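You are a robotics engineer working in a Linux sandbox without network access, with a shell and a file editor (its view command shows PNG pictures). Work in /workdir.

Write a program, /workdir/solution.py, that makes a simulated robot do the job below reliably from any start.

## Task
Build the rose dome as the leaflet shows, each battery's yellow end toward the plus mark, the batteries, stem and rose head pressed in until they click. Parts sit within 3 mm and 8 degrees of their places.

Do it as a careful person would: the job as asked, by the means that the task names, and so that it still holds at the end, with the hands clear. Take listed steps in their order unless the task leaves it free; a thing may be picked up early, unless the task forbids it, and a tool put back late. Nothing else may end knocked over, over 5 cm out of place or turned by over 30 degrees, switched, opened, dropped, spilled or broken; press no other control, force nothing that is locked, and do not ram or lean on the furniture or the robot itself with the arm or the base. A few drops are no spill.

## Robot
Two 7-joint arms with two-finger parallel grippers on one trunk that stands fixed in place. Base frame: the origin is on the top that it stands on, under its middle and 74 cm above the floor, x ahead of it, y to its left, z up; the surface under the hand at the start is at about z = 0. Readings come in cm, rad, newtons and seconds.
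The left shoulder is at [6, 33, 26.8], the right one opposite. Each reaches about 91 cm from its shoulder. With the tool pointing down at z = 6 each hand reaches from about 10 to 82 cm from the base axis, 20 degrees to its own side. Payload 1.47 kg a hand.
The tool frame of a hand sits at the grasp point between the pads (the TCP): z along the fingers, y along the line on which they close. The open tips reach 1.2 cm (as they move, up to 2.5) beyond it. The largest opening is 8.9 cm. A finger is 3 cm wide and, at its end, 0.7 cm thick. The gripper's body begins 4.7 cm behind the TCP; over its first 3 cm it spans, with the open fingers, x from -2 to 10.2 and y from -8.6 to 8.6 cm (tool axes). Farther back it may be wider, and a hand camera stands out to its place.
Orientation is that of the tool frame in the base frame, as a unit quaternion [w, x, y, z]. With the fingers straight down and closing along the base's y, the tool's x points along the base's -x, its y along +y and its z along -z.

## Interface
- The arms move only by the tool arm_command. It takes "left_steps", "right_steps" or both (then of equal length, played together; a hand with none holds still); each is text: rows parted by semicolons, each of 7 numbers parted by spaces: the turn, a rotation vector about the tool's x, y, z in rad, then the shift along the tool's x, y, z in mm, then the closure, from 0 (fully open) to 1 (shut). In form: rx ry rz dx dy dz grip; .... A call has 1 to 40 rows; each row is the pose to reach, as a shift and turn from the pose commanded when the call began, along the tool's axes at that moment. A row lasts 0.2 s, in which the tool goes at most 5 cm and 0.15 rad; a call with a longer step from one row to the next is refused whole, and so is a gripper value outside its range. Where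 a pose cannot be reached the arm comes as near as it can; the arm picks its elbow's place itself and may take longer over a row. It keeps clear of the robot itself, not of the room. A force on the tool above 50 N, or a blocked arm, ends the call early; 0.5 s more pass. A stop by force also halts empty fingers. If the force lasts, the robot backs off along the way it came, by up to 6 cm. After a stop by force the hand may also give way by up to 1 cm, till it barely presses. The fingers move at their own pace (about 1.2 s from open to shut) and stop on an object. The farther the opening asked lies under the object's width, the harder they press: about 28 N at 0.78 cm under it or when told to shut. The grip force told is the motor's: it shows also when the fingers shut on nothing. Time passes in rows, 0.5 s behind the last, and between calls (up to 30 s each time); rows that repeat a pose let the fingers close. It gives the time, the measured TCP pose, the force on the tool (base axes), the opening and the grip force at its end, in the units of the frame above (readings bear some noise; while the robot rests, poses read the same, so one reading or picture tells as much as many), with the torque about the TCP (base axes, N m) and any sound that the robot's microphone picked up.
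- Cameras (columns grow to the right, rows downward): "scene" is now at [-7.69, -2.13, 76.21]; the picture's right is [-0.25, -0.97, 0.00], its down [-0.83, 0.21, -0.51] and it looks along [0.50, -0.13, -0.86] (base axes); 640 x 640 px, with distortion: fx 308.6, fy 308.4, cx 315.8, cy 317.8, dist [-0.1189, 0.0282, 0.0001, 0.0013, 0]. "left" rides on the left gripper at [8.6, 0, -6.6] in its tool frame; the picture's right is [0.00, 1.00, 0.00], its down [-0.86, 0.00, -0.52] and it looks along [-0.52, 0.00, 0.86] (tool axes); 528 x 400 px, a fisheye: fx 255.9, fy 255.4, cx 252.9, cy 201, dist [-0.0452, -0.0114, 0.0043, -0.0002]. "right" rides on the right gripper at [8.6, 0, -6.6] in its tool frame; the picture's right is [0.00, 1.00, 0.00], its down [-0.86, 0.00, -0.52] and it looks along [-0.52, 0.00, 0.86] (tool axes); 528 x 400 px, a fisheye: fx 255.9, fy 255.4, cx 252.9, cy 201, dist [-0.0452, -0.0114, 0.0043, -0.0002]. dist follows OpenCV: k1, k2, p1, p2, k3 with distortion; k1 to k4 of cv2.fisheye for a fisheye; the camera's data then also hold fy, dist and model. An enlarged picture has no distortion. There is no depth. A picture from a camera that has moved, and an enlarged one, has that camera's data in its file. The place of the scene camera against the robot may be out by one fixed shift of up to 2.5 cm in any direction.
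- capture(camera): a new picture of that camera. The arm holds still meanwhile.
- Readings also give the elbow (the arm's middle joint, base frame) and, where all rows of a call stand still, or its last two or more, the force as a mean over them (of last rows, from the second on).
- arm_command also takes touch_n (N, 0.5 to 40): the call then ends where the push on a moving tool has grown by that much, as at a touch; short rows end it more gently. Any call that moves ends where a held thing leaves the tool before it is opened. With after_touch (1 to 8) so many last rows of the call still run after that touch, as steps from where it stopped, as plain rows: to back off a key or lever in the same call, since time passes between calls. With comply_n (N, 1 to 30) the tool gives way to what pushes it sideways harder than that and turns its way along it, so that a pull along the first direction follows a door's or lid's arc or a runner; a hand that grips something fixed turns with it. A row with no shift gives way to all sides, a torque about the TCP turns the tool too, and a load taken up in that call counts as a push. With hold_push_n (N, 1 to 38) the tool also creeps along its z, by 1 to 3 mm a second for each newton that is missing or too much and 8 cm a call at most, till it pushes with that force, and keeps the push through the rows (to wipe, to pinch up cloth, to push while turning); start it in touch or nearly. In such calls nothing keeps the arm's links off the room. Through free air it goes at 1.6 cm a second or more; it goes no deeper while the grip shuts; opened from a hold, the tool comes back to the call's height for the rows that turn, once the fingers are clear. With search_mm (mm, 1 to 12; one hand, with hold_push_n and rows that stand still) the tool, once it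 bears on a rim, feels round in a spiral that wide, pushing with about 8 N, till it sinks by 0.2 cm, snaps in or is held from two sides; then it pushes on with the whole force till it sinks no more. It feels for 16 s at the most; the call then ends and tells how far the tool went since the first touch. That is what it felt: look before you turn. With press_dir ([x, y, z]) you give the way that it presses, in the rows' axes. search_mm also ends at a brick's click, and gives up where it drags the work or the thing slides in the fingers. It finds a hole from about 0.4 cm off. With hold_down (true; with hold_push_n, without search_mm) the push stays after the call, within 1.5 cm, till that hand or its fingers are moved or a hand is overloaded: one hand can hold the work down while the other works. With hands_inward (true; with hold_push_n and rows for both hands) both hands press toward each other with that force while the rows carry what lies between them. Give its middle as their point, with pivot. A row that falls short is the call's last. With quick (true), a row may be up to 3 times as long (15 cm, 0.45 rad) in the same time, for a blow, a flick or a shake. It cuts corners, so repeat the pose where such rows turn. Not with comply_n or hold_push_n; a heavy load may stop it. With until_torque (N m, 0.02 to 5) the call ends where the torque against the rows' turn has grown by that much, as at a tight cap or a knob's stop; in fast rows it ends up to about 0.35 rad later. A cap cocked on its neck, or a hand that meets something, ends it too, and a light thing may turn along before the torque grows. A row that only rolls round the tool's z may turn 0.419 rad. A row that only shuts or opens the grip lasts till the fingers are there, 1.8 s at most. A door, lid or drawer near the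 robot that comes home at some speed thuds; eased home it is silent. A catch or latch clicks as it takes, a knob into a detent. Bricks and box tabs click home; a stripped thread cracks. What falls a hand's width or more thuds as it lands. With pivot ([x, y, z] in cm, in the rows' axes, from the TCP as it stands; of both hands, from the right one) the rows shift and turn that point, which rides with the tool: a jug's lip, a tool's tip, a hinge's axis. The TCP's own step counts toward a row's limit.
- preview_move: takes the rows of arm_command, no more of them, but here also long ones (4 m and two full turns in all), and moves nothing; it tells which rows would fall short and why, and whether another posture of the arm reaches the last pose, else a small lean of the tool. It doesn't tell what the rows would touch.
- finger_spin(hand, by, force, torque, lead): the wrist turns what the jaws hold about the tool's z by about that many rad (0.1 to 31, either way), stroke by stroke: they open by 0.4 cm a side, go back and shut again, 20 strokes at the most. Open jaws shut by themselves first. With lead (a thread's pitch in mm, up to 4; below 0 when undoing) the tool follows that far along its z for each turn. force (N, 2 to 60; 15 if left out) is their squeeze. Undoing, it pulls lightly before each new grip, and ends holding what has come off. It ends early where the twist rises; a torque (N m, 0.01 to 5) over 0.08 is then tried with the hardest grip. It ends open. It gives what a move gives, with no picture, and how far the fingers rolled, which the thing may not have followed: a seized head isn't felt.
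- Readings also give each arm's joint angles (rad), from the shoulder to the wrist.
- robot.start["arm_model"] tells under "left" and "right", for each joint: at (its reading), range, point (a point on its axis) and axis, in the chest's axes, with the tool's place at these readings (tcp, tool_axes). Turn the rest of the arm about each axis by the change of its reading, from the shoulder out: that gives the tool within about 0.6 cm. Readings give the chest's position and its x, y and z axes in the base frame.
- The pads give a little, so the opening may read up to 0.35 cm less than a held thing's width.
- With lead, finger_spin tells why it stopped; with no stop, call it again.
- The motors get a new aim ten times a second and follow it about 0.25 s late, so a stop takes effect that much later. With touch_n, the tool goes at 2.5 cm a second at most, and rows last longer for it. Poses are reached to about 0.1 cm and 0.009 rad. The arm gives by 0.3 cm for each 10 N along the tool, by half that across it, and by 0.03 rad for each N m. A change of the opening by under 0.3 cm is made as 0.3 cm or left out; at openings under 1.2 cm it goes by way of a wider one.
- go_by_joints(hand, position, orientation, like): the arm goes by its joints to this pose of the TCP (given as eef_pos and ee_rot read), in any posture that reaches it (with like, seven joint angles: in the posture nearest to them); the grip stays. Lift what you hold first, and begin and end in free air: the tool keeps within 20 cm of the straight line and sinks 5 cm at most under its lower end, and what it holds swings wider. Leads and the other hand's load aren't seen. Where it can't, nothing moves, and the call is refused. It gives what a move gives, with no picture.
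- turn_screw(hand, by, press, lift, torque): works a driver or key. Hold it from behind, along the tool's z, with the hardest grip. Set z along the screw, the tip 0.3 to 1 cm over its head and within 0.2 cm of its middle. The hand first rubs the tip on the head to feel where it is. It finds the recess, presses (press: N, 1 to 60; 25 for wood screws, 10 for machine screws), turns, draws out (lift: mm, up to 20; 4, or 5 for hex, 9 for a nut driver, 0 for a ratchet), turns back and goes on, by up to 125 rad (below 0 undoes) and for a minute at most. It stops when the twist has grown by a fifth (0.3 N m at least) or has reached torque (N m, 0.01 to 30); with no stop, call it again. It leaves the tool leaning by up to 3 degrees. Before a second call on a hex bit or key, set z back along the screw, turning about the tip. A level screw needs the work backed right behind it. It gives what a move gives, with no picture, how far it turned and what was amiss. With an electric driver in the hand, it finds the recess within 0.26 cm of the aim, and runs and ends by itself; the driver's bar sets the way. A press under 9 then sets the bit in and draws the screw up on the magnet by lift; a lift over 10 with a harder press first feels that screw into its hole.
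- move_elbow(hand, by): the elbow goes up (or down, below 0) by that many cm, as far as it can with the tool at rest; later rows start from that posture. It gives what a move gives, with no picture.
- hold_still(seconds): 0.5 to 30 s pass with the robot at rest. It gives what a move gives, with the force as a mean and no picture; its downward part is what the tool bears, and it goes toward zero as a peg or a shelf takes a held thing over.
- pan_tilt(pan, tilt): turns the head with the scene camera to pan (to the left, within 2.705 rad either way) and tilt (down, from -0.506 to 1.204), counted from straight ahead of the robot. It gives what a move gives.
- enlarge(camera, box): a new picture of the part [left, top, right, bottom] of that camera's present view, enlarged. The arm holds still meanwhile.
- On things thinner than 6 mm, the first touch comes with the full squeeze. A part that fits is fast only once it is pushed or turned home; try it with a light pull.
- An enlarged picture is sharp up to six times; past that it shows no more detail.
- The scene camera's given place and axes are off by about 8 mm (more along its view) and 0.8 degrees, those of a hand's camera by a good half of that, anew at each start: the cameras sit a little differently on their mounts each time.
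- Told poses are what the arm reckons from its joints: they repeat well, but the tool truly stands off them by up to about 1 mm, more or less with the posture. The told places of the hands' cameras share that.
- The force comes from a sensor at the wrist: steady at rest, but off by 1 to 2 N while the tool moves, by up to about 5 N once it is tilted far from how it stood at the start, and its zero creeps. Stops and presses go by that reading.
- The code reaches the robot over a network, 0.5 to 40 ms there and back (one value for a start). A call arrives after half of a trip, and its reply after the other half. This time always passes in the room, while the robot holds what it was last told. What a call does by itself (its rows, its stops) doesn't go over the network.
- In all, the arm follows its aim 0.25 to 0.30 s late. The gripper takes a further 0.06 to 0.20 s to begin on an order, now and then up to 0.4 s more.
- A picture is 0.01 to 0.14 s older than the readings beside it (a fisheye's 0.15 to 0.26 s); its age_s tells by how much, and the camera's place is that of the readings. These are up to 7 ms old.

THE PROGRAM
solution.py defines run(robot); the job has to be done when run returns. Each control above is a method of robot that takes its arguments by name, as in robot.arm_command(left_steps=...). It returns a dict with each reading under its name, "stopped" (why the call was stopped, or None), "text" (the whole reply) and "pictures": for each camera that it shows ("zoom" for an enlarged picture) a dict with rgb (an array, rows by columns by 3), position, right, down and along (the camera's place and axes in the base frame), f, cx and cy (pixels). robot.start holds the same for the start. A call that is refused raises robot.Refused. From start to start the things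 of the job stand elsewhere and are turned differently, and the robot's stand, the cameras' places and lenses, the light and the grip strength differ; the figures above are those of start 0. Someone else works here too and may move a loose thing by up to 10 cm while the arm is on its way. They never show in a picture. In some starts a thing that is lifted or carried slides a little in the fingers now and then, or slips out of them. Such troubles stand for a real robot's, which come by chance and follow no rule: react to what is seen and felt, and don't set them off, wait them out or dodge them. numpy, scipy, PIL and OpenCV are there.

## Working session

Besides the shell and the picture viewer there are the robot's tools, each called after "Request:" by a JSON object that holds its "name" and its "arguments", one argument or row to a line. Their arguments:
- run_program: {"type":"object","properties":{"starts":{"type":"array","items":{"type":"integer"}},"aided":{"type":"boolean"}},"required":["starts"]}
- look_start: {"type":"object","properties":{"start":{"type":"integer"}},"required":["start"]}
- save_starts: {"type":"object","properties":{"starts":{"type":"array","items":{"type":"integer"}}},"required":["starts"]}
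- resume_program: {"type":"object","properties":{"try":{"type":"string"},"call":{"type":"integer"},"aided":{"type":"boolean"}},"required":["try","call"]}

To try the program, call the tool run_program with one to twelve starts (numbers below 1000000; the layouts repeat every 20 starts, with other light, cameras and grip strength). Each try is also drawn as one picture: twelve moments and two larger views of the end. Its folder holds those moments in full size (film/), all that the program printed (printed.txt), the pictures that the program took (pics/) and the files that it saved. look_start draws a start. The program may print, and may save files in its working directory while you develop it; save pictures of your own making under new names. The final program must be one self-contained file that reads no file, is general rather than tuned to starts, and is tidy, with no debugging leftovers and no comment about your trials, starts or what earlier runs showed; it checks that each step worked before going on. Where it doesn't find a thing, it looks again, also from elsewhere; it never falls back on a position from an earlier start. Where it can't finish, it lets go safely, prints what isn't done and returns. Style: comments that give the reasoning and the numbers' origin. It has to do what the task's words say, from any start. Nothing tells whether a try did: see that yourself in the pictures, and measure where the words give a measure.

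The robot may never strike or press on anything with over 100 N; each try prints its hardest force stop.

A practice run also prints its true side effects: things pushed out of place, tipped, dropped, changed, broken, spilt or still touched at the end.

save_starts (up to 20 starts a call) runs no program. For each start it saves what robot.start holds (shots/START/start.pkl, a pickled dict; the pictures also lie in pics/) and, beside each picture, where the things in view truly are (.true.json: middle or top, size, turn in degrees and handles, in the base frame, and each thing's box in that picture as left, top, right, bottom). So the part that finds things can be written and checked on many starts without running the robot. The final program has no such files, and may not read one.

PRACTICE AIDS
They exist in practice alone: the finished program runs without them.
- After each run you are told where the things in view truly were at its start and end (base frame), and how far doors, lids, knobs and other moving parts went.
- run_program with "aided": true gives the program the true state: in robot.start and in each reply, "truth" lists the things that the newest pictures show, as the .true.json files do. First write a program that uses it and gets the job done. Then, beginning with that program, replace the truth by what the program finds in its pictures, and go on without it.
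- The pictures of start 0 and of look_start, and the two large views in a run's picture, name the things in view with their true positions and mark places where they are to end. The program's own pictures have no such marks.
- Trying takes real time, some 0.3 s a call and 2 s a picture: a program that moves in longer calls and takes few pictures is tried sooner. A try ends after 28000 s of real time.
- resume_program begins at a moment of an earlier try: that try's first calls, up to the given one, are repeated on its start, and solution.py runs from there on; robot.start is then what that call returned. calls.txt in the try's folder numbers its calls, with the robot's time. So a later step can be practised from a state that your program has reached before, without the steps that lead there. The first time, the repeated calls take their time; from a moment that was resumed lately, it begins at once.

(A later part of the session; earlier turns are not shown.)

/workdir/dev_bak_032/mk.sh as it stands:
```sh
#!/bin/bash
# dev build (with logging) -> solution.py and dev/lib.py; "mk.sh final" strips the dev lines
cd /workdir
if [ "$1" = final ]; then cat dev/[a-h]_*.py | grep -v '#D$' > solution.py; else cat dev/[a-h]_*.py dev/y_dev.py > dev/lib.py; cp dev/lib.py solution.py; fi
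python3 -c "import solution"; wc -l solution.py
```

```bash
cd /workdir; cat dev/e_things.py dev/f_table.py
```

```text
# ---------------------------------------------------------------- the things on the table

ABOVE = 100 * UP
FIXED = 0.002   # as a spread: this turn is not to be fitted


def by_hue(rows):
    """The same rows, deaf to brightness: shadows and black things then count for nothing."""
    cues = rows[:, 9:]
    tinted = np.ptp(cues, axis=1, keepdims=True) > 0
    return np.hstack([rows[:, :9], np.where(tinted, 1.5 * (cues - cues.mean(1, keepdims=True)), cues)])


def widened(rows, by):
    """The same rows, scanned with a longer step from inside to outside."""
    return rows * ([1] * 6 + [by] * 3 + [1] * 3)


def beads(radius, z, size, count, turn=0.0):
    """So many spheres of this size on a level circle."""
    middles = radius * heading(turn + np.arange(count) * TURN / count) + z * UP
    return np.column_stack([middles, np.full(count, size)])


def pole(heights, size):
    return np.array([(0, 0, z, size) for z in heights], float)


class Thing:
    """Something that is found from above and that the arms keep clear of."""

    middle = np.zeros(3)   # the point by which it is found, in its own frame
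    raised = 0.0           # how high its foot is expected

    def __init__(self, name, outline, solid, turns, core, sure, plan=None, pitch=0.25):
        self.name, self.outline = name, outline
        self.solid = np.vstack(solid)   # spheres that fill it
        self.top = (self.solid[:, 2] + self.solid[:, 3]).max()
        self.turns = turns              # how often it looks the same in a full turn; 0: round
        self.core = core                # radius of the patch of table that it has to itself
        self.sure = sure                # scan score from which it counts as seen
        self.plan = outline(ABOVE) if plan is None else plan   # what the scan looks for
        self.pitch = pitch              # the scan's cell
        self.pose = None                # unknown till it is seen, and while it is held
        self.seat = None                # its pose in the base's frame, once it is built in
        self.last_place = 30 * X        # where to begin looking for it
        self.misses = []                # places where a close look did not find it

    @property
    def place(self):
        return self.pose(self.middle)

    def yaws(self):
        """Steps that move its outer edge by under three scan cells."""
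        if not self.turns:
            return np.zeros(1)
        span = TURN / self.turns
        return np.linspace(0, span, int(span * length(self.plan[:, :2]).max() / (2.6 * self.pitch)) + 2)[:-1]

    def from_scan(self, pose, view):
        """Its pose, given where the scan found its plan; of like turns the one it had before."""
        if self.pose is None or self.turns == 1:
            return pose
        turn = wrap(pose.yaw - self.pose.yaw, TURN / self.turns) if self.turns else 0.0
        return upright(pose.p, self.pose.yaw + turn)

    def gauge(self, views, guess):
        """Its exact pose from close views, with the share of its outline that was seen there."""
        turns = np.linspace(-0.35, 0.35, 9) if self.turns else [0.0]
        return locate(views, self.outline, [guess * Pose(R=rot(turn * UP)) for turn in turns], 1.6,
                      [0.3, 0.3, 0.5, FIXED, FIXED, 0.1 if self.turns else FIXED])

    def spheres(self, pose):
        return placed(pose.p[None], pose.R[None], self.solid)[0]

    def extent(self, pose):
        """Points all over what is measured of it, by which a picture is framed."""
        return pose(all_round(self.outline))

    def obstacles(self):
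        return [balls(self.spheres(self.pose))]


class Board(Thing):
    """A wooden plate; parts may lie on it."""

    def __init__(self, name, half, pegs, turns, sure, pitch):
        super().__init__(name, slab_outline(*half), pegs, turns, 0, sure, pitch=pitch)
        self.half = np.array(half)

    def from_scan(self, pose, view):
        """Fingers pass close by its edges and pegs, so the scan's coarse steps are not good enough."""
        pose = super().from_scan(pose, view)
        exact, score = fit([view], self.outline, pose, [0.4, 0.4, FIXED, FIXED, FIXED, 0.04], 0.8)
        return exact if score > 0.3 else pose

    def obstacles(self):
        return super().obstacles() + [block(self.pose, self.half)]


class Base(Thing):
    def __init__(self):
        cradles = [(x, y, 2.8, 1.0) for x in (-1.9, 0, 1.9) for y in (CRADLE_Y, -CRADLE_Y)]
        super().__init__("base", base_outline, [cradles, pole([3.0, 3.9, 4.8, 5.7], 0.72)], 1, 7.0, 0.72,
                         base_outline(ABOVE)[::2], 0.33)
        # What the scan sees of it when the cover hides its marks, and when the dome is on as well.
        covered = np.vstack([rim(PLINTH_TOP, PLINTH_R, PAPER, n=48), by_hue(rim(DECK + 1.5, 5.2, GREEN))])
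        knob = np.vstack([rim(PLINTH_TOP + FLANGE, 1.7, YELLOW, n=16), rim(PLINTH_TOP + KNOB_TOP, 1.0, YELLOW, n=8)])
        self.covered, self.domed = (Thing("base", None, self.solid, 0, 7.0, sure, plan, 0.33)
                                    for sure, plan in ((0.6, covered), (0.3, np.vstack([covered, knob]))))

    def from_scan(self, pose, view):
        """The parts are lined up with its marks, so the scan's steps of 10 degrees are not good enough."""
        exact, score = fit([view], base_outline, pose, [0.4, 0.4, FIXED, FIXED, FIXED, 0.15], 0.6)
        return exact if score > 0.3 else pose

    def obstacles(self):
        return super().obstacles() + [cylinder(self.pose.p, PLINTH_R, PLINTH_TOP), cylinder(self.pose.p, 5.3, DECK)]


class Leaflet(Thing):
    def __init__(self):
        super().__init__("leaflet", leaflet_outline, [pole([0], 0)], 1, 0, 0.45,
                         widened(leaflet_outline(ABOVE), 1.5), 0.5)

    def yaws(self):
        return np.radians(np.arange(-30, 31, 2.0))   # it stands facing the robot

    def obstacles(self):
        back, face = self.pose.inverse(), unit([-LEAFLET_TOP, 0, LEAFLET_BACK])

        def distance(points):
            p = back(points)
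            return np.maximum.reduce([p @ face, np.abs(p[..., 1]) - 21, p[..., 2] - LEAFLET_TOP, p[..., 0] - 19.3])
        return [distance]


# ---------------------------------------------------------------- the parts and their grips

ROUND = np.arange(16) * TURN / 16
LEANS = (0.0, 0.22, -0.22, 0.42, -0.42, 0.6, -0.6)


def grips(sides, leans, low, contact, width, across=0.0, ahead=0.0):
    """Grips from above, as (tool pose in the part's frame, cost), the camera toward each of sides.

    The fingers' lowest corner is at height low, and at height contact the pads' middle is on
    the part's axis, but for across (along the tool's y) and ahead (the axis toward the camera).
    """
    made = []
    for lean in leans:
        slope, rise = np.tan(abs(lean)) + 1e-9, contact - low
        covered = min(rise / slope, 2 * FINGER_HALF / np.cos(lean) - rise * slope)
        way = 1 if lean >= 0 else -1
        for side in sides:
            R = pointing_down(side, lean)
            corner = low * UP + (way * (covered - rise * slope) / 2 - ahead) * heading(side)
            made.append((Pose(corner + R @ [-way * FINGER_HALF, across, -tip_reach(width)], R),
                         3 * abs(lean) + 8 * lean ** 2))
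    return made


def along_leaves(count, leans, low, contact, width, across):
    """One pad on a leaf's tip, the other against the two leaves opposite."""
    leaves = np.arange(count) * TURN / count
    return [grip for way in (1, -1)
            for grip in grips(leaves + way * np.pi / 2, leans, low, contact, width, way * across)]


class Part(Thing):
    """A thing that is built in: how it is gripped and where it goes."""

    click = False    # it has to be pressed home
    heavy = False    # it has to hang straight
    clear = False    # the camera sees through it
    green = False    # it is hard to tell from the green build behind it
    squeeze = 0.0    # the opening that is asked for to hold it
    slack = 0.4      # it is down when it bears within so much of its height
    play = 0.6       # seen farther from the axis, it is not on its guide

    def fitting(self, grips, widths, wide, height, lead, **traits):
        self.grips = grips
        self.widths = widths       # least and greatest opening while it is held
        self.wide = wide           # the opening with which the fingers come to it
        self.loose = wide          # and that with which they leave it
        self.height = height       # of its foot in the finished dome
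        self.lead = lead           # how far above that it meets what guides it
        self.held_outline = self.outline
        self.tries = np.zeros(len(grips))   # how often each grip has come to nothing
        vars(self).update(traits)
        return self

    def seats(self):
        """Its poses in the finished dome, in the base's frame; the leaflet lines all up with x."""
        count = self.turns or len(ROUND)
        return [upright(self.height * UP, k * TURN / count) for k in range(count)]

    def gauge_built(self, views, due):
        """Its pose in the build. Green on green, any edge counts; clutter alone then scores under 0.3."""
        if self.clear:
            return locate(views, dome_foot_outline, [due], 0.9, [0.3, 0.3, FIXED, FIXED, FIXED, FIXED])
        if self.green:
            pose, score = fit(views, lambda eye: self.outline(eye) * ([1] * 9 + [0] * 3), due,
                              [0.15, 0.15, 0.2, FIXED, FIXED, 0.08 if self.turns else FIXED])
            if score > 0.42:
                return pose, score
        return self.gauge(views, due)

    def gauge_held(self, view, guess):
        """Its pose in the fingers. One view tells depth poorly, so that is trusted unless it has slid."""
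        spread = np.array([0.3, 0.15, 0.04, 0.02, 0.05, 0.1 if self.turns else FIXED])
        found, _ = search(view, self.held_outline, [guess], 1.3, view.tool.axis)
        fits = [fit([view], self.held_outline, start, spread, frame=view.tool.R) for start in (guess, found)]
        # Mostly it has stayed where it was; a slide has to explain clearly more edges.
        stayed, slid = (score * len(in_picture(view, pose, self.held_outline)[0]) for pose, score in fits)
        pose, score = fits[int(slid > 1.15 * stayed)]
        if length(pose.p - guess.p) > 0.25:
            spread[2], spread[4] = 0.5, 0.12
            pose, score = fit([view], self.held_outline, pose, spread, frame=view.tool.R)
        return pose, score


class Battery(Part):
    def __init__(self):
        solid = [(x, 0, CELL_R, CELL_R) for x in np.linspace(-1.8, 1.8, 5)]
        super().__init__("battery", battery_outline, solid, 1, 1.0, 0.75, by_hue(battery_outline(ABOVE)))
        # The fingers have to fit between the cradle's lugs, 3.4 cm apart and 1.1 cm above its foot.
        # It first bears on the clips, 0.65 cm above its place.
        self.fitting(grips([0, np.pi], LEANS, 0.25, 1.1, 1.4), (1.1, 1.7), 2.7, CRADLE_Z + 0.05, 1.5,
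                     click=True, slack=0.9, loose=2.2)

    def seats(self):
        """In either cradle, rolled by 0.2 rad: leaning so, the inner finger misses the post."""
        middle = Pose(CELL_R * UP)
        return [Pose([0, side * CRADLE_Y, self.height]) * middle * Pose(R=rot(-0.2 * side * X)) * middle.inverse()
                for side in (1, -1)]


class Rose(Part):
    """It lies on its side, x upward. The pads take its bloom from above; the tool leans to stand it up."""

    middle = BLOOM_Z * UP

    def __init__(self):
        solid = [pole([BLOOM_Z], BLOOM_R), pole([0.6], 0.85), pole([1.8], 1.1)]
        super().__init__("rose head", socket_outline, solid, 0, 2.0, 0.85, by_hue(rim(BLOOM_R, 2.3, RED)), 0.4)
        made = []
        for lean in np.radians([35, 45, 55, 65, 75, 85]):
            for side in (0.0, 0.2, -0.2):
                R = pointing_down(side, lean)
                # The tips reach 1.3 cm past the bloom's middle.
                made.append((Pose(self.middle + R[:, 2] * (1.3 - tip_reach(5.0)), R), 2 * abs(lean - 0.9) + 5 * abs(side)))
        self.fitting(made, (4.0, 5.9), 7.0, 11.6, 0.9, click=True, green=True, play=1.6)

    def lying(self, foot, bloom):
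        axis = unit(bloom - foot)
        return Pose(foot, axes_from(axis, np.cross(axis, UP) + 1e-6 * Y))

    def bloom(self, views, guess):
        """The middle of the red ball near guess, or None."""
        points = []
        for view in views:
            red = view.shades[..., 0] - view.shades[..., 1:].max(-1) > 0.55
            pixels = np.argwhere(ndimage.binary_opening(red))[:, ::-1].astype(np.int32)
            pixels = pixels[length(pixels - view.pixels(guess)) < 3.6 * view.scale(guess)]
            if len(pixels) < 6 * view.scale(guess) ** 2:   # its outline holds about 15 square cm
                return None
            hull = cv2.moments(cv2.convexHull(pixels))
            points.append(view.camera.p + view.rays(np.array([hull["m10"], hull["m01"]]) / hull["m00"]))
        return crossing([view.camera.p for view in views], points, guess)

    def pointing(self, views, bloom):
        """Its pose with the socket in the greenest of all directions round the bloom."""
        k = np.arange(1500) + 0.5   # a golden-angle spiral spreads directions evenly
        rise = 1 - 2 * k / len(k)
        ways = heading(2.39996 * k) * np.sqrt(1 - rise ** 2)[:, None] + UP * rise[:, None]
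        ways = ways[ways[:, 2] > -0.42]   # lower, the socket would be in the table
        score = 0
        for view in views:
            green = view.shades[..., 1] - view.shades[..., 0]
            green = cv2.GaussianBlur(np.clip(green - np.median(green), 0, 0.3), (0, 0), 0.35 * view.scale(bloom))
            score = score + sample(green, view.pixels(bloom + 3.6 * ways)[:, None])[:, 0]
        return self.lying(bloom + BLOOM_Z * ways[score.argmax()], bloom)

    def from_scan(self, pose, view):
        return self.pointing([view], pose.p + BLOOM_R * UP)

    def gauge(self, views, guess):
        bloom = self.bloom(views, guess(self.middle))
        if bloom is None:
            return guess, 0.0
        if guess.tilt < 0.3:   # upright, it hides its socket
            return guess.shifted(bloom - guess(self.middle)), 1.0
        pose, score = fit(views, socket_outline, self.pointing(views, bloom), [0.3, 0.3, 0.3, 0.1, 0.1, 0.1], 0.4)
        return self.lying(pose.p, bloom), score

    gauge_built = gauge

    def extent(self, pose):
        return pose(np.vstack([np.zeros(3), self.middle + BLOOM_R * np.vstack([np.eye(3), -np.eye(3)])]))

    def gauge_held(self, view, guess):
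        """Squeezed, the bloom stays where it is but may turn, so the socket is looked for all round."""
        found, _ = search(view, socket_outline, [guess], 1.3, view.camera.axis)
        pose, score = fit([view], socket_outline, found, [0.3, 0.3, 0.3, 0.1, 0.1, 0.1])
        return Pose(pose.p, between(guess.axis, guess(self.middle) - pose.p) @ guess.R), score


def leaf_part(name, outline, count, height, leaf, sure, pitch, plan):
    solid = [pole([0.6, height - 0.6], 0.65)] + [beads(r, z, size, count) for r, z, size in leaf]
    return Part(name, outline, solid, count, 0.7, sure, plan, pitch)


def make_parts():
    """The parts in the leaflet's order."""
    solid = [beads(3.9, 1.3, 1.35, 16), beads(2.0, 1.4, 1.3, 6), pole([2.8], 1.25)]
    cover = Part("moss cover", cover_outline, solid, 0, 5.0, 0.65,
                 by_hue(np.vstack([rim(1.5, 5.2, GREEN), rim(4, 1.2, -YELLOW, n=12)])), 0.4)
    cover.fitting(grips(ROUND, LEANS, 2.95, 3.6, 2.3), (1.9, 2.7), 3.8, DECK, 4.0)

    ring = Part("light ring", ring_outline, [beads(1.7, 0.55, 0.58, 12)], 8, 2.0, 0.73, ring_outline(ABOVE)[:56], 0.2)
    ring.fitting(grips(ROUND, LEANS, 0.2, 0.7, 4.3), (3.8, 4.9), 5.8, 5.2, 1.2)

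    shaft = np.vstack([rim(z, STEM_R, GREEN, n=8) for z in (3, 4, 5, 6, 7, 7.5)] + [rim(2, HUB_R, GREEN, n=16)])
    stem = Part("stem", stem_outline, [pole(np.arange(0.3, 7.5, 0.59), 0.33), pole([1.8], 0.68)], 0, 0.7, 0.5, shaft, 0.2)
    # It stands in a socket of the peg board. The tips take it just over its collar, and push on that.
    stem.fitting(grips(ROUND, LEANS[:3], 2.1, 3.6, 0.6, ahead=0.7), (0.3, 0.9), 2.4, 4.8, 1.6,
                 click=True, green=True, raised=1.2, held_outline=stem_foot_outline)

    pair = leaf_part("leaf pair", pair_outline, 2, 1.8, [(1.5, 1.1, 0.8), (2.5, 1.3, 1.2), (3.8, 1.5, 0.8)],
                     0.7, 0.25, pair_outline(ABOVE)[48:])
    pair.fitting(grips([0, np.pi], LEANS, 0.3, 1.2, 2.0), (1.1, 2.8), 3.9, 6.8, 5.7, green=True)

    trio = leaf_part("leaf trio", trio_outline, 3, 1.8, [(1.4, 1.2, 0.6), (2.3, 1.2, 0.8)],
                     0.72, 0.25, trio_outline(ABOVE)[48:])
    trio.fitting(along_leaves(3, LEANS, 0.3, 1.3, 4.8, 0.78), (3.4, 5.3), 6.2, 8.6, 3.9, green=True)

    star = leaf_part("sepal star", star_outline, 5, 1.2, [(1.4, 1.0, 0.45)], 0.5, 0.2,
                     np.vstack([star_outline(ABOVE)[48:], widened(by_hue(rim(1.1, 1.55, GREEN, n=20)), 3.5)]))
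    star.fitting(along_leaves(5, LEANS, 0.2, 1.05, 3.45, 0.17), (2.7, 3.9), 4.8, 10.4, 2.1, green=True)

    # The thin gold band is scanned as two steps, each with its inner sample on the band.
    band = [rim(0.2, DOME_R - 0.1 + 0.27 * way, way * (YELLOW + DARK), n=24) for way in (1, -1)]
    dome = Part("dome", knob_outline, [beads(5.1, 1.0, 1.0, 16), pole([6.1, 9, 11.6], 6.1), pole([18, 19.7], 1.2)], 0, 5.8,
                0.36, np.vstack(band + [rim(FLANGE, 1.66, YELLOW, n=32), rim(20.5, KNOB_R, YELLOW, n=16)]))
    # Nothing centres it on the base, so it has to be seen well within the task's 3 mm.
    dome.fitting(grips(ROUND, LEANS[:5], 18.5, 19.7, 2.1), (1.7, 2.5), 4.0, PLINTH_TOP, 3.6, heavy=True, clear=True,
                 slack=0.7, play=0.25, held_outline=band_outline)

    loops = [beads(r, z, size, 2) for r, z, size in ((2.2, 0.8, 0.6), (3.7, 1.0, 1.0), (3.9, 1.9, 0.9))]
    tails = [beads(r, 0.4, size, 2, np.radians(-48)) for r, size in ((2.4, 0.5), (3.9, 0.8))]
    bow = Part("bow", bow_outline, [pole([0.6], 1.4), *loops, *tails], 2, 1.5, 0.62, by_hue(bow_outline(ABOVE)))
    # Its ring is soft: an opening of 2.7 cm holds it with 2 to 3 N. Even so it rubs on the knob
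    # till it is let go, and then slides down the rest of the way.
    bow.fitting(grips([-0.47, np.pi - 0.47], LEANS, 0.2, 0.8, 2.8), (2.5, 3.1), 4.3, PLINTH_TOP + FLANGE, 2.8,
                squeeze=2.7, slack=1.8)
    return [Battery(), Battery(), cover, ring, stem, pair, trio, star, Rose(), dome, bow]


def make_boards():
    """The peg board, with the stem's socket at (-8.5, 4), and the small battery rest."""
    pegs = [(0, 4, 1.7, 0.3), (8.5, 4, 1.7, 0.3), (-5.5, -4.5, 1.7, 0.3), (5.5, -4.5, 1.7, 0.3), (-8.5, 4, 1.9, 0.9)]
    return [Board("peg board", (12, 8, 1.0), pegs, 2, 0.55, 0.5), Board("rest", (4, 4, 0.8), [pole([0], 0)], 4, 0.58, 0.33)]

# ---------------------------------------------------------------- what is known of the table

# The top, the wall behind it, and the mast of the scene camera: foot, neck, bar and leaning post.
ROOM = [lambda points: points[..., 2], lambda points: 76 - points[..., 0],
        cylinder([0, 0], 5, 4.5), cylinder([0, 0], 3.5, 8), block(Pose([-1, 0, 8.7]), np.array([7, 1.8, 1.2])),
        block(Pose([-9.5, 0, 45], rot(-0.26 * Y)), np.array([1.2, 1, 37]))]
FEET = np.array([[6, 33], [6, -33], [0, 0]])   # of the arms and of the mast


def unseen(points):
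    """While the tall things are not found, they may be anywhere but right at the arms' feet."""
    at_foot = length(points[..., None, :2] - FEET[:2]).min(-1) < 15
    return np.where(at_foot, 50.0, points[..., 2] - LEAFLET_TOP - 0.5)


class Table:
    """The things and where they were last seen."""

    def __init__(self):
        self.leaflet, self.boards, self.base, self.parts = Leaflet(), make_boards(), Base(), make_parts()
        self.cover, self.ring, self.stem = self.parts[2:5]
        self.rose, self.dome = self.parts[8:10]
        # Plain shapes are looked for last, when the others have claimed their places.
        self.things = [self.leaflet, *self.boards, self.base] + [self.parts[i] for i in (2, 8, 9, 10, 0, 1, 5, 6, 3, 7, 4)]
        self.blind = True     # a tall thing may stand anywhere
        self.base_yaw = 0.0   # kept for when the cover hides the marks that show it

    def built(self):
        return [self.base] + [part for part in self.parts if part.seat is not None]

    def obstacles(self, ignore=()):
        return ROOM + [unseen] * self.blind + [distance for thing in self.things for distance in
                                               (thing.obstacles() if thing.pose and thing not in ignore else [])]

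    def record(self, thing, pose):
        """Note a thing's pose; what is built into the base goes with the base."""
        thing.pose = pose
        if pose:
            thing.last_place = thing.place
        if thing is self.base:
            self.base_yaw = pose.yaw if pose else self.base_yaw
            for part in self.built()[1:]:
                part.pose = pose and pose * part.seat
        board = self.boards[0]
        if thing is self.stem and pose and board.pose and board.pose.inverse()(pose.p)[0] > 0:
            board.pose = board.pose * upright([0, 0, 0], np.pi)   # the stem tells its ends apart

    def on_base(self, thing):
        return bool(self.base.pose and length((thing.place - self.base.place)[:2]) < 4)

    def floor(self, p):
        """The height of what a thing at p stands on."""
        return max([0.0] + [board.half[2] for board in self.boards
                            if board.pose and (np.abs(board.pose.inverse()(p))[:2] < board.half[:2]).all()])

    def possible(self, thing, p, view):
        """Not so, if another thing is there, or the leaflet is in the way: it shows the parts too."""
        if not -5 < p[0] < 75.5 or length(p[:2] - FEET).min() < 7:
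            return False
        if sum(length((p - miss)[:2]) < 1.5 for miss in thing.misses) > 1:
            return False
        if thing is self.leaflet:
            return p[0] > 35 and abs(p[1]) < 35
        if self.leaflet.pose:
            way = p + np.linspace(0.02, 1, 40)[:, None] * (view.camera.p - p)
            if self.leaflet.obstacles()[0](way).min() < -0.3:
                return False
        return not any(other is not thing and other.pose and other.seat is None and other.core and thing.core
                       and length((other.place - p)[:2]) < other.core + thing.core - 0.5
                       for other in self.things)

    def looks(self, thing):
        """The thing as it shows from above at this stage of the build."""
        if thing is self.base and self.cover.seat:
            return self.base.domed if self.dome.seat else self.base.covered
        return thing

    def spot(self, thing, views, near=None, radius=34.0, strict=1.0):
        """Scan the views for a thing, near a place or under each camera; records it if it is seen."""
        shown = self.looks(thing)
        plan = turned(Pose(thing.raised * UP), shown.plan)
        hits = [(score, pose, view) for view in views
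                for pose, score in scan(view, plan, shown.yaws(), view.camera.p if near is None else near, radius, shown.pitch)
                if score > 0.6 * shown.sure and self.possible(thing, pose.p, view)]

        def merit(hit):
            """A second view that agrees settles close calls."""
            same = [score for score, pose, view in hits if view is not hit[2] and length(pose.p - hit[1].p) < 2.5]
            return hit[0] + 0.15 * max(same, default=0)
        sure = [hit for hit in hits if hit[0] >= strict * shown.sure]
        if not sure:
            return False
        _, pose, view = max(sure, key=merit)
        # On a board, it is nearer to the camera along the same line of sight.
        higher = max(0, self.floor(pose.p) - thing.raised) if thing.core else 0
        sight = view.camera.p - pose.p - plan[:, 2].mean() * UP
        pose = pose.shifted(higher * sight / sight[2] + thing.raised * UP)
        self.record(thing, thing.from_scan(pose, view) if shown is thing else upright(pose.p, self.base_yaw))
        return True

    def refresh(self, view, things):
        """Bring up to date those things that the view should show; gives what is no longer to be seen."""
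        missing = []
        for thing in things:
            if thing.pose and (thing is self.base or not self.on_base(thing)):
                place = thing.place
                if view.shows(upright(at_height(place, thing.raised), thing.pose.yaw)(self.looks(thing).plan[:, :3])).mean() > 0.85:
                    # Someone may have moved it by up to 10 cm; if not, a fainter trace in its place will do.
                    if not any(self.spot(thing, [view], place, *how) for how in ((2.5,), (13,), (1.5, 0.65))):
                        missing.append(thing)
                    elif length((thing.place - place)[:2]) > 1.5: log("MOVED", thing.name, place, thing.place)   #D
        return missing
```

```bash
cd /workdir; cat dev/g_cell.py dev/y_dev.py dev/mk.sh dev/sum.py
```

```text
# ---------------------------------------------------------------- looking round

# From 55 cm up, seven pictures cover the top within the arms' reach: (hand, x, y).
SURVEY = [(0, 52, 36), (0, 26, 44), (0, 22, 8), (1, 46, -2), (1, 44, -36), (1, 24, -48), (1, 16, -14)]
# Views of the base that tell a camera's shift from its turn: (bearing, lean, distance, to the side).
CALIBRATION = [(-2, 0, 24, 0), (-1, -0.37, 22, 9), (0, 0, 30, -11), (0, 0.24, 20, 0), (1, -0.28, 26, -9), (2, 0, 22, 9)]
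# Pairs of moves of the tool that give two views some 8 cm apart, with their costs; rolling needs the least room.
SIGHTS = [(Pose(a * Y), Pose(b * Y), cost)
          for a, b, cost in ((-4.5, 4.5, 0), (4.5, -4.5, 0), (7, 0, 1.5), (-7, 0, 1.5), (-2.5, 2.5, 3))]
SIGHTS.append((Pose(R=rot(-0.4 * UP)), Pose(R=rot(0.4 * UP)), 4))


class Cell(Table):
    """The two arms at the table, and how they look at it."""

    def __init__(self, robot):
        super().__init__()
        self.robot, self.last, self.clicks = robot, robot.start, 0
        self.calibrated = False
        self.hands = [Hand(self, "left"), Hand(self, "right")]

    def note(self, reply):
        """Take in the robot's reply; it may tell of a click, or that a part has slipped out."""
        self.last = reply
        self.clicks += "snap" in str(reply.get("heard"))
        if reply.get("heard"): log("HEARD", reply["heard"])   #D
        for hand in self.hands:
            if hand.part and ("left the tool" in str(reply["stopped"]) or not hand.grips(hand.part)):
                log("SLIP", hand.part.name, hand.pose(hand.held.p), hand.gap, hand.reading("finger_force"), reply["stopped"])   #D
                part, hand.part, hand.aim = hand.part, None, hand.pose
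                part.last_place = hand.pose((hand.held * Pose(part.middle)).p)
                raise Lost(part, "has slipped out of the fingers")

    def park(self, hand):
        """Out to its own side and high up, where it is in nobody's way."""
        place = np.array([-4, 74 * np.sign(hand.chain.shoulder[1]), 38])
        if length(hand.pose.p - place) > 5 and hand.go([[Pose(place, pointing_down(side))] for side in ROUND]) is None:
            raise Trouble(f"the {hand.name} arm finds no way to the side")

    def overhead(self, hand, point, height=42.0):
        """Bring the camera over point, and the hand higher than any loose thing. False if it can't."""
        self.park(hand.other)
        R = pointing_down(0, -0.3)   # so the point lies clear of the fingers in the picture
        point = at_height(point, 0)
        tool = hand.vantage(Pose(point + height * UP - R @ hand.camera.p, R), point + beads(6, 2, 0, 12)[:, :3])
        side = heading(bearing(R[:, 0]))
        spins = [upright(point, turn) * Pose(-point) for turn in ROUND]
        for lower in (0, 4, 9, 15):
            for shifts in ([0], [7, -7], [14, -14]):
                ways = [[spin * tool.shifted(by * side - lower * UP)] for by in shifts for spin in spins]
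                if hand.go(ways, need=1.5) is not None:
                    return True
        return False

    def survey_view(self, which, x, y):
        hand, point = self.hands[which], np.array([x, y, 0.0])
        views = [hand.shot(point, 31)] if self.overhead(hand, point, 55) else []
        if views and hand.mount.p.any(): show("find", views, [])   #D
        return views

    def survey(self):
        """Find all things, and find out how the hands' cameras truly sit."""
        for hand in self.hands:
            hand.follow([Pose(at_height(hand.aim.p, max(hand.aim.p[2], 38)), hand.aim.R)], step=4)
        views = [(self.hands[spot[0]], view) for spot in SURVEY for view in self.survey_view(*spot)]
        for thing in self.things:
            self.spot(thing, [view for _, view in views])
        for thing in (self.leaflet, self.dome, self.base):
            if thing.pose is None:
                self.find(thing)
        self.blind = False
        for hand in self.hands[::-1]:
            self.calibrate(hand)
        self.calibrated = True
        for hand, view in views:
            view.camera = view.told * hand.mount
        for thing in self.things:
            if thing.pose and thing is not self.base:
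                near = thing.place
                self.spot(thing, [view for _, view in views if view.shows(near)], near, 4, 0.8)
        log_things(self)   #D

    def find(self, thing):
        """Look for a thing where it last was, then from all the survey's places and from beside them."""
        log("FIND", thing.name)   #D
        self.record(thing, None)
        self.blind |= thing in (self.dome, self.base)
        near = thing.last_place[:2]
        spots = [(int(near[1] < 0), *near)] + sorted(SURVEY, key=lambda spot: length(spot[1:] - near))
        if not any(self.spot(thing, self.survey_view(which, x + dx, y + dy))
                   for dx, dy in ((0, 0), (7, -7), (-6, 7)) for which, x, y in spots):
            raise Trouble(f"the {thing.name} is nowhere to be seen")
        self.blind = not all(tall.pose for tall in (self.leaflet, self.dome, self.base))

    def glance(self, hand, thing):
        """Look down on a thing and its neighbours before the hand goes among them."""
        place = thing.place
        if not self.overhead(hand, place):
            raise Trouble(f"the {hand.name} hand finds no way over the {thing.name}")
        view = hand.shot(at_height(place, 0), 22)
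        # Small things are easily mixed up as long as the cameras are not calibrated.
        missing = self.refresh(view, self.things[1:] if self.calibrated else [self.base, self.dome])
        show(f"glance_{thing.name}", view, [(t.pose, t.outline) for t in self.things if t.pose])   #D
        log("glance", thing.name, hand.name, thing.place, "missing", [t.name for t in missing])   #D
        if self.dome in missing or thing in missing:
            raise Lost(self.dome if self.dome in missing else thing)

    def own_fingers(self, hand):
        """A view of the fingertips, their edges in it, and the tool's pose that goes with the told camera."""
        hand.set_gap(1.5)
        hand.follow([self.backdrop(hand, hand.aim(2 * UP), 2.0)])
        view, outline = hand.shot(hand.pose(2 * UP), 3.0), tips_outline(hand.gap)
        view.tool = None   # so that the fingers don't count as hiding themselves
        tool = view.told * hand.camera.inverse()
        guesses = [tool.shifted(by * view.camera.axis) for by in np.linspace(-1.8, 1.8, 13)]
        seen, _ = fit([view], outline, search(view, outline, guesses, 1.8, view.camera.axis)[0], [0.5] * 3 + [0.02] * 3)
        *edges, weights = find_edges(view, seen, outline, 0.06)
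        show("tips", view, [(seen, outline)])   #D
        return view, (*edges, weights * (weights.mean() > 0.85)), tool

    def calibrate(self, hand):
        """The camera's true mount, from six views of the base; done again if the base was moved meanwhile."""
        for _ in range(3):
            try:
                self.glance(hand, self.base)
            except Lost as lost:
                self.find(lost.thing)
            middle = self.base.pose(3 * UP)
            outward = bearing(middle - hand.chain.shoulder)
            views, poses = [], []
            self.park(hand.other)
            for side, lean, away, aside in CALIBRATION:
                changes = [(turn, back) for turn in (0, 0.3, -0.3, 0.6, -0.6) for back in (0, 6)]
                ways = []
                for turn, back in changes:
                    R = pointing_down(outward + side + turn, lean)
                    ways.append([Pose(middle + R @ (aside * Y - hand.camera((away + back) * UP)), R)])
                # Things are known to about 2 cm so far.
                if hand.go(ways, [3 * abs(turn) + 0.3 * back for turn, back in changes], need=3.0) is not None:
                    view = hand.shot(middle, 6.5)
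                    pose, score = locate([view], base_outline, [self.base.pose], 2.5, [1, 1, 1, 0.05, 0.05, 0.1])
                    if score > 0.5:
                        views.append(view)
                        poses.append(pose)
            self.overhead(hand, middle)
            if len(views) >= 4:
                found = [find_edges(view, pose, base_outline, 0.06) for view, pose in zip(views, poses)]
                hand.camera.p = np.mean([view.tool.inverse()(view.told.p) for view in views], 0)
                tips, edges, tool = self.own_fingers(hand)
                mount, base = calibrate(views + [tips], found + [edges], poses[0], tool)
                m0, _ = calibrate(views + [tips], found + [(*edges[:3], 0 * edges[3])], poses[0], tool)   #D
                log("tips", hand.name, edges[3].mean().round(2), "free", [round(float(beside(tips, tool, edges, tips.told * m0)[i].mean()), 3) for i in (np.r_[0:8, 16:24], np.r_[8:16], np.r_[24:32])], m0.p)   #D
                misses = [length(view.pixels(pose(DECK * UP)) - view.pixels(base(DECK * UP), view.told * mount))
                          / view.scale(base.p) for view, pose in zip(views, poses)]
                log("mount", hand.name, mount.p, rotvec(mount.R), base.p, np.degrees(base.yaw).round(1), np.array(misses))   #D
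                if max(misses) < 0.25:
                    hand.mount = mount
                    return self.record(self.base, base)
        raise Trouble(f"the {hand.name} camera does not get a steady view of the base")

    def sight(self, hand, near, points, then=(), touched=None):
        """Two pictures of points, from either side of the pose near; None if there is no room.

        They are taken in a posture from which the hand can go on through the poses then, so
        that the arm's own errors are the same in looking and in working.
        """
        self.park(hand.other)
        # Leaning more than this, the camera would look level, into the clutter of the room.
        near = near * Pose(R=rot(max(0, np.arcsin(-near.R[2, 0]) - 0.45) * Y))
        for back in (0, 3, 8, 15):
            start = near.shifted(back * unit(UP - near.axis))
            pairs = [(start * a, start * b) for a, b, _ in SIGHTS]
            pairs = [(hand.vantage(a, points), hand.vantage(b, points)) for a, b in pairs] + pairs
            ways = [[a, a.toward(b, 0.5), b, *(b.toward(pose, 0.5) for pose in then[:1]), *then] for a, b in pairs]
            chosen = hand.go(ways, [cost + plain for plain in (0, 3) for _, _, cost in SIGHTS], touched=touched)
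            if chosen is not None:
                views = [hand.shot(points, 1.3)]
                hand.glide(ways[chosen][2])
                return views + [hand.shot(points, 1.3)]
        return None

    def backdrop(self, hand, point, radius):
        """A pose near by in which the camera sees this part of the hand's load against the bare table."""
        tool = hand.aim
        shifts = np.arange(0, 15.1, 2.5)[:, None] * heading(ROUND)[:, None]
        places = (tool.p + shifts).reshape(-1, 3)
        q, ok = hand.chain.solve(places, np.tile(tool.R, (len(places), 1, 1)), np.tile(hand.q, (len(places), 1)))
        ok &= (hand.room(q, hand.gap) > 1.5) & (np.abs(q - hand.q).max(1) < 0.8)
        eye = tool(hand.camera.p)
        farther = np.linspace(1.2, eye[2] / max(eye[2] - point[2], 2), 12)[:, None]
        cone = np.hstack([eye + farther * (point - eye), farther * radius])
        bare = room_left(cone + np.pad(places - tool.p, ((0, 0), (0, 1)))[:, None], self.obstacles()[2:])
        merit = np.minimum(bare, 0).reshape(len(ROUND), -1) - 0.1 * length(shifts)
        # A place counts only if those on the way to it are free as well.
        merit[:, 1:][~np.minimum.accumulate(ok.reshape(merit.shape)[:, 1:], 1)] = -np.inf
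        return Pose(places[merit.argmax()], tool.R)

# dev helpers
import pickle, time, sys
from PIL import Image
np.set_printoptions(precision=2,suppress=True,linewidth=220,legacy='1.25')
_log=[None,0,time.process_time()]
def log(*a):
    if _log[0] is None: _log[0]=open('log.txt','a')
    print(*a,file=_log[0],flush=True)
def keep(name,view):
    d={k:((v.p,v.R) if isinstance(v,Pose) else v) for k,v in view.__dict__.items() if k not in('shades','rgb')}
    Image.fromarray(view.rgb).save(name+'.png'); pickle.dump(d,open(name+'.pkl','wb'))
def load(name):
    v=View.__new__(View); d=pickle.load(open(name,'rb'))
    v.__dict__={k:(Pose(*x) if k in('told','camera','tool') and x is not None else x) for k,x in d.items()}; v.__dict__.setdefault('gap',8.88); v.__dict__.setdefault('load',())
    if 'rgb' not in d: v.rgb=np.array(Image.open(name[:-4]+'.png').convert('RGB'))
    return v
def draw(view,pose,outline,name=None,im=None,col=(255,0,255)):
    im=view.rgb.copy() if im is None else im
    for u in in_picture(view,pose,outline)[1]: cv2.circle(im,(int(round(u[0]*16)),int(round(u[1]*16))),20,col,-1,cv2.LINE_AA,4)
    if name: Image.fromarray(im).save(name+'.png')
    return im
def show(name,views,marks):
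    _log[1]+=1; name='%03d_%s'%(_log[1],name.split()[-1] if ' ' not in name else name.split('_')[0]+'_'+name.split()[-1])
    views=views if isinstance(views,list) else [views]; ims=[]
    for k,v in enumerate(views):
        keep(f'v{name}{k}',v); im=v.rgb.copy()
        for j,(p,o) in enumerate(marks): draw(v,p,o,im=im,col=((255,0,255),(0,255,255))[j%2])
        ims.append(cv2.resize(im,(528,528)))
    Image.fromarray(np.hstack(ims)).save(f's{name}.jpg',quality=85); pickle.dump([(p.p,p.R) for p,_ in marks],open(f'm{name}.pkl','wb')); log('  [%s cpu %.0f]'%(name,time.process_time()-_log[2]))
def log_things(c):
    log('things',[(t.name.split()[-1],t.pose and t.place.round(1).tolist()) for t in c.things])
def _pp(p): return p and (p.p,p.R)
def checkpoint(j,part):
    k=j.parts.index(part)
    pickle.dump(dict(clock=j.last['clock'],yaw=j.base_yaw,things=[(_pp(t.pose),_pp(t.seat),t.last_place) for t in j.things],
        hands=[(_pp(h.mount),_pp(h.camera),_pp(h.aim),h.closure) for h in j.hands]),open(f'cp{k}.pkl','wb'))
def resumed(j):
    import glob,os
    if j.last['clock']<1: return False
    d=pickle.load(open('/workdir/resume.pkl','rb')); P=lambda x:x and Pose(*x)
    for t,(a,b,c) in zip(j.things,d['things']): t.pose,t.seat,t.last_place=P(a),P(b),c
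    for h,(a,b,c,e) in zip(j.hands,d['hands']): h.mount,h.camera,h.aim,h.closure=P(a),P(b),P(c),e
    j.base_yaw=d['yaw']; j.blind=False; j.calibrated=True; return True

import os
def start_no():
    try: return int(os.getcwd().split('start')[-1].split('/')[0])
    except Exception: return -1
def true_of(j,part,near):
    T=[t for t in j.robot.capture(camera='scene').get('truth',[])+j.last.get('truth',[]) if t['name'].split()[-1]==part.name.split()[-1]]
    return min(T,key=lambda t:length((np.array(t['centre'])-near)[:2]),default=None)
def shake_off(j,hand,rnd,side=4.5):
    part=hand.part; hand.glide(hand.aim*Pose([0,rnd.uniform(-side,side),0]))
    c=hand.aim(hand.held.p); w=unit(rnd.normal(size=3)*[1,1,0])*rnd.uniform(0,.6)*(not part.heavy)
    hand.follow([Pose(c+.7*UP,rot(w))*Pose(-c)*hand.aim]); hand.part=None; part.last_place=c
    hand.closure=float(np.clip(1-(hand.gap+1.5)/FULL_GAP,0,1)); v=rnd.normal(size=3)*[.25,.25,0]
    hand.send([hand.aim.shifted(v*k) for k in range(1,5)]); log('DROPPED',part.name,c,w); return c
def experiment(j):
    n=start_no(); log('start',n,os.getcwd())
    if not 1000<=n<2000: return False
    rnd=np.random.default_rng(n); j.survey(); P=j.parts
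    plan=['--BDDD----D','--BBBDDD---','--BBBBDDD--','--BBBBBDD-D','DDDD------D'][n//100%10]
    for part,what in zip(P,plan):
      try:
        log('=====',part.name,j.last['clock'])
        if what=='B': j.build_in(part)
        if what=='D':
            hand=j.take(part,j.ways_in); j.line_up(hand,part)
            if part is P[-1]: hand.follow([Pose(at_height(hand.aim.p,24),hand.aim.R)])
            c=shake_off(j,hand,rnd); j.overhead(hand,c); j.note(j.robot.capture(camera=hand.name)); t=true_of(j,part,c); log('TRUE',part.name,t,'base',j.base.pose.p,j.base.pose.yaw)
            if not t: continue
            c=np.array(t['centre']); j.overhead(hand,c); vs=[hand.shot(at_height(c,0),22),hand.shot(c,9)]; hand.set_gap(5)
            for sd in (0,2.0,4.0):
                hi=j.build_top()+3 if length((c-j.base.pose.p)[:2])<9 else 7.5
                for d in (0,.5,-.5):
                    v=j.sight(hand,Pose(at_height(c,hi),pointing_down(sd+d)),c+beads(3.5,0,0,8)[:,:3])
                    if v: vs+=v; break
            show('drop_'+part.name,vs,[]); pickle.dump((t,_pp(j.base.pose),[p.name for p in j.built()],[_pp(p.seat) for p in j.built()[1:]]),open(f't{_log[1]:03d}.pkl','wb')); j.overhead(hand,c)
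      except Trouble as e: log('TROUBLE',e); j.let_go()
    return True
#!/bin/bash
# dev build (with logging) -> solution.py and dev/lib.py; "mk.sh final" strips the dev lines (#D); #F lines are final-only
cd /workdir
if [ "$1" = final ]; then cat dev/[a-h]_*.py | grep -v '#D$' | sed 's/   #F$//' > solution.py; else cat dev/[a-h]_*.py dev/y_dev.py | grep -v '#F$' > dev/lib.py; cp dev/lib.py solution.py; fi
python3 -c "import solution"; wc -l solution.py
# one line per part of each run: python3 dev/sum.py runs/032*
import sys,re
for d in sys.argv[1:]:
    print('##',d.split('/')[-1]); line=''
    def br(l,k=0): return re.sub(r'\s+',' ',re.findall(r'\[([^]]*)\]',l)[k]).strip().replace('0.','.')
    for l in open(d+'/log.txt'):
        w=l.split()
        if not w: continue
        sc=re.search(r'score (\S+)',l); sc=sc and sc.group(1)[-3:]
        if w[0]=='=====':
            if line: print(line)
            line=w[-2]+':'
        elif w[0]=='tips': line+=' '+l.strip()
        elif w[0]=='gauge': line+=f' g{sc}'
        elif w[0]=='closed': line+=' c'+w[1]
        elif w[0]=='glance' and w[1]=='base' and line and not line.startswith(' '): line+=' '+w[2][0].upper()
        elif w[0]=='base': line+=f' b{sc}z{br(l).split()[2]}'
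        elif w[0]=='held': line+=f' h[{br(l)}]{sc}'
        elif w[0]=='lowered': line+=' v'+br(l).split()[2]
        elif w[0]=='SEARCH': line+=f' S[{br(l)}]'
        elif w[0]=='press': F=br(l,1).split()[2]; line=re.sub(r' p[-\d.]+$','',line)+' p'+F
        elif w[0]=='HEARD': line+=' *'+w[1]
        elif w[0]=='inspect': line+=f' i[{br(l)}]t{w[-3]} {sc}'
        elif w[0] in('SLIP','TROUBLE','GAVE','FIND','MAKE','END','MOVED'): line+=' <'+re.sub(r'\s+',' ',l.strip())[:110]+'>'
        elif w[0] in('SHORT','TRAVEL','refused') or w[0]=='STOP' and 'it sank' not in l: line+=' !'+w[0]
    print(line)
```

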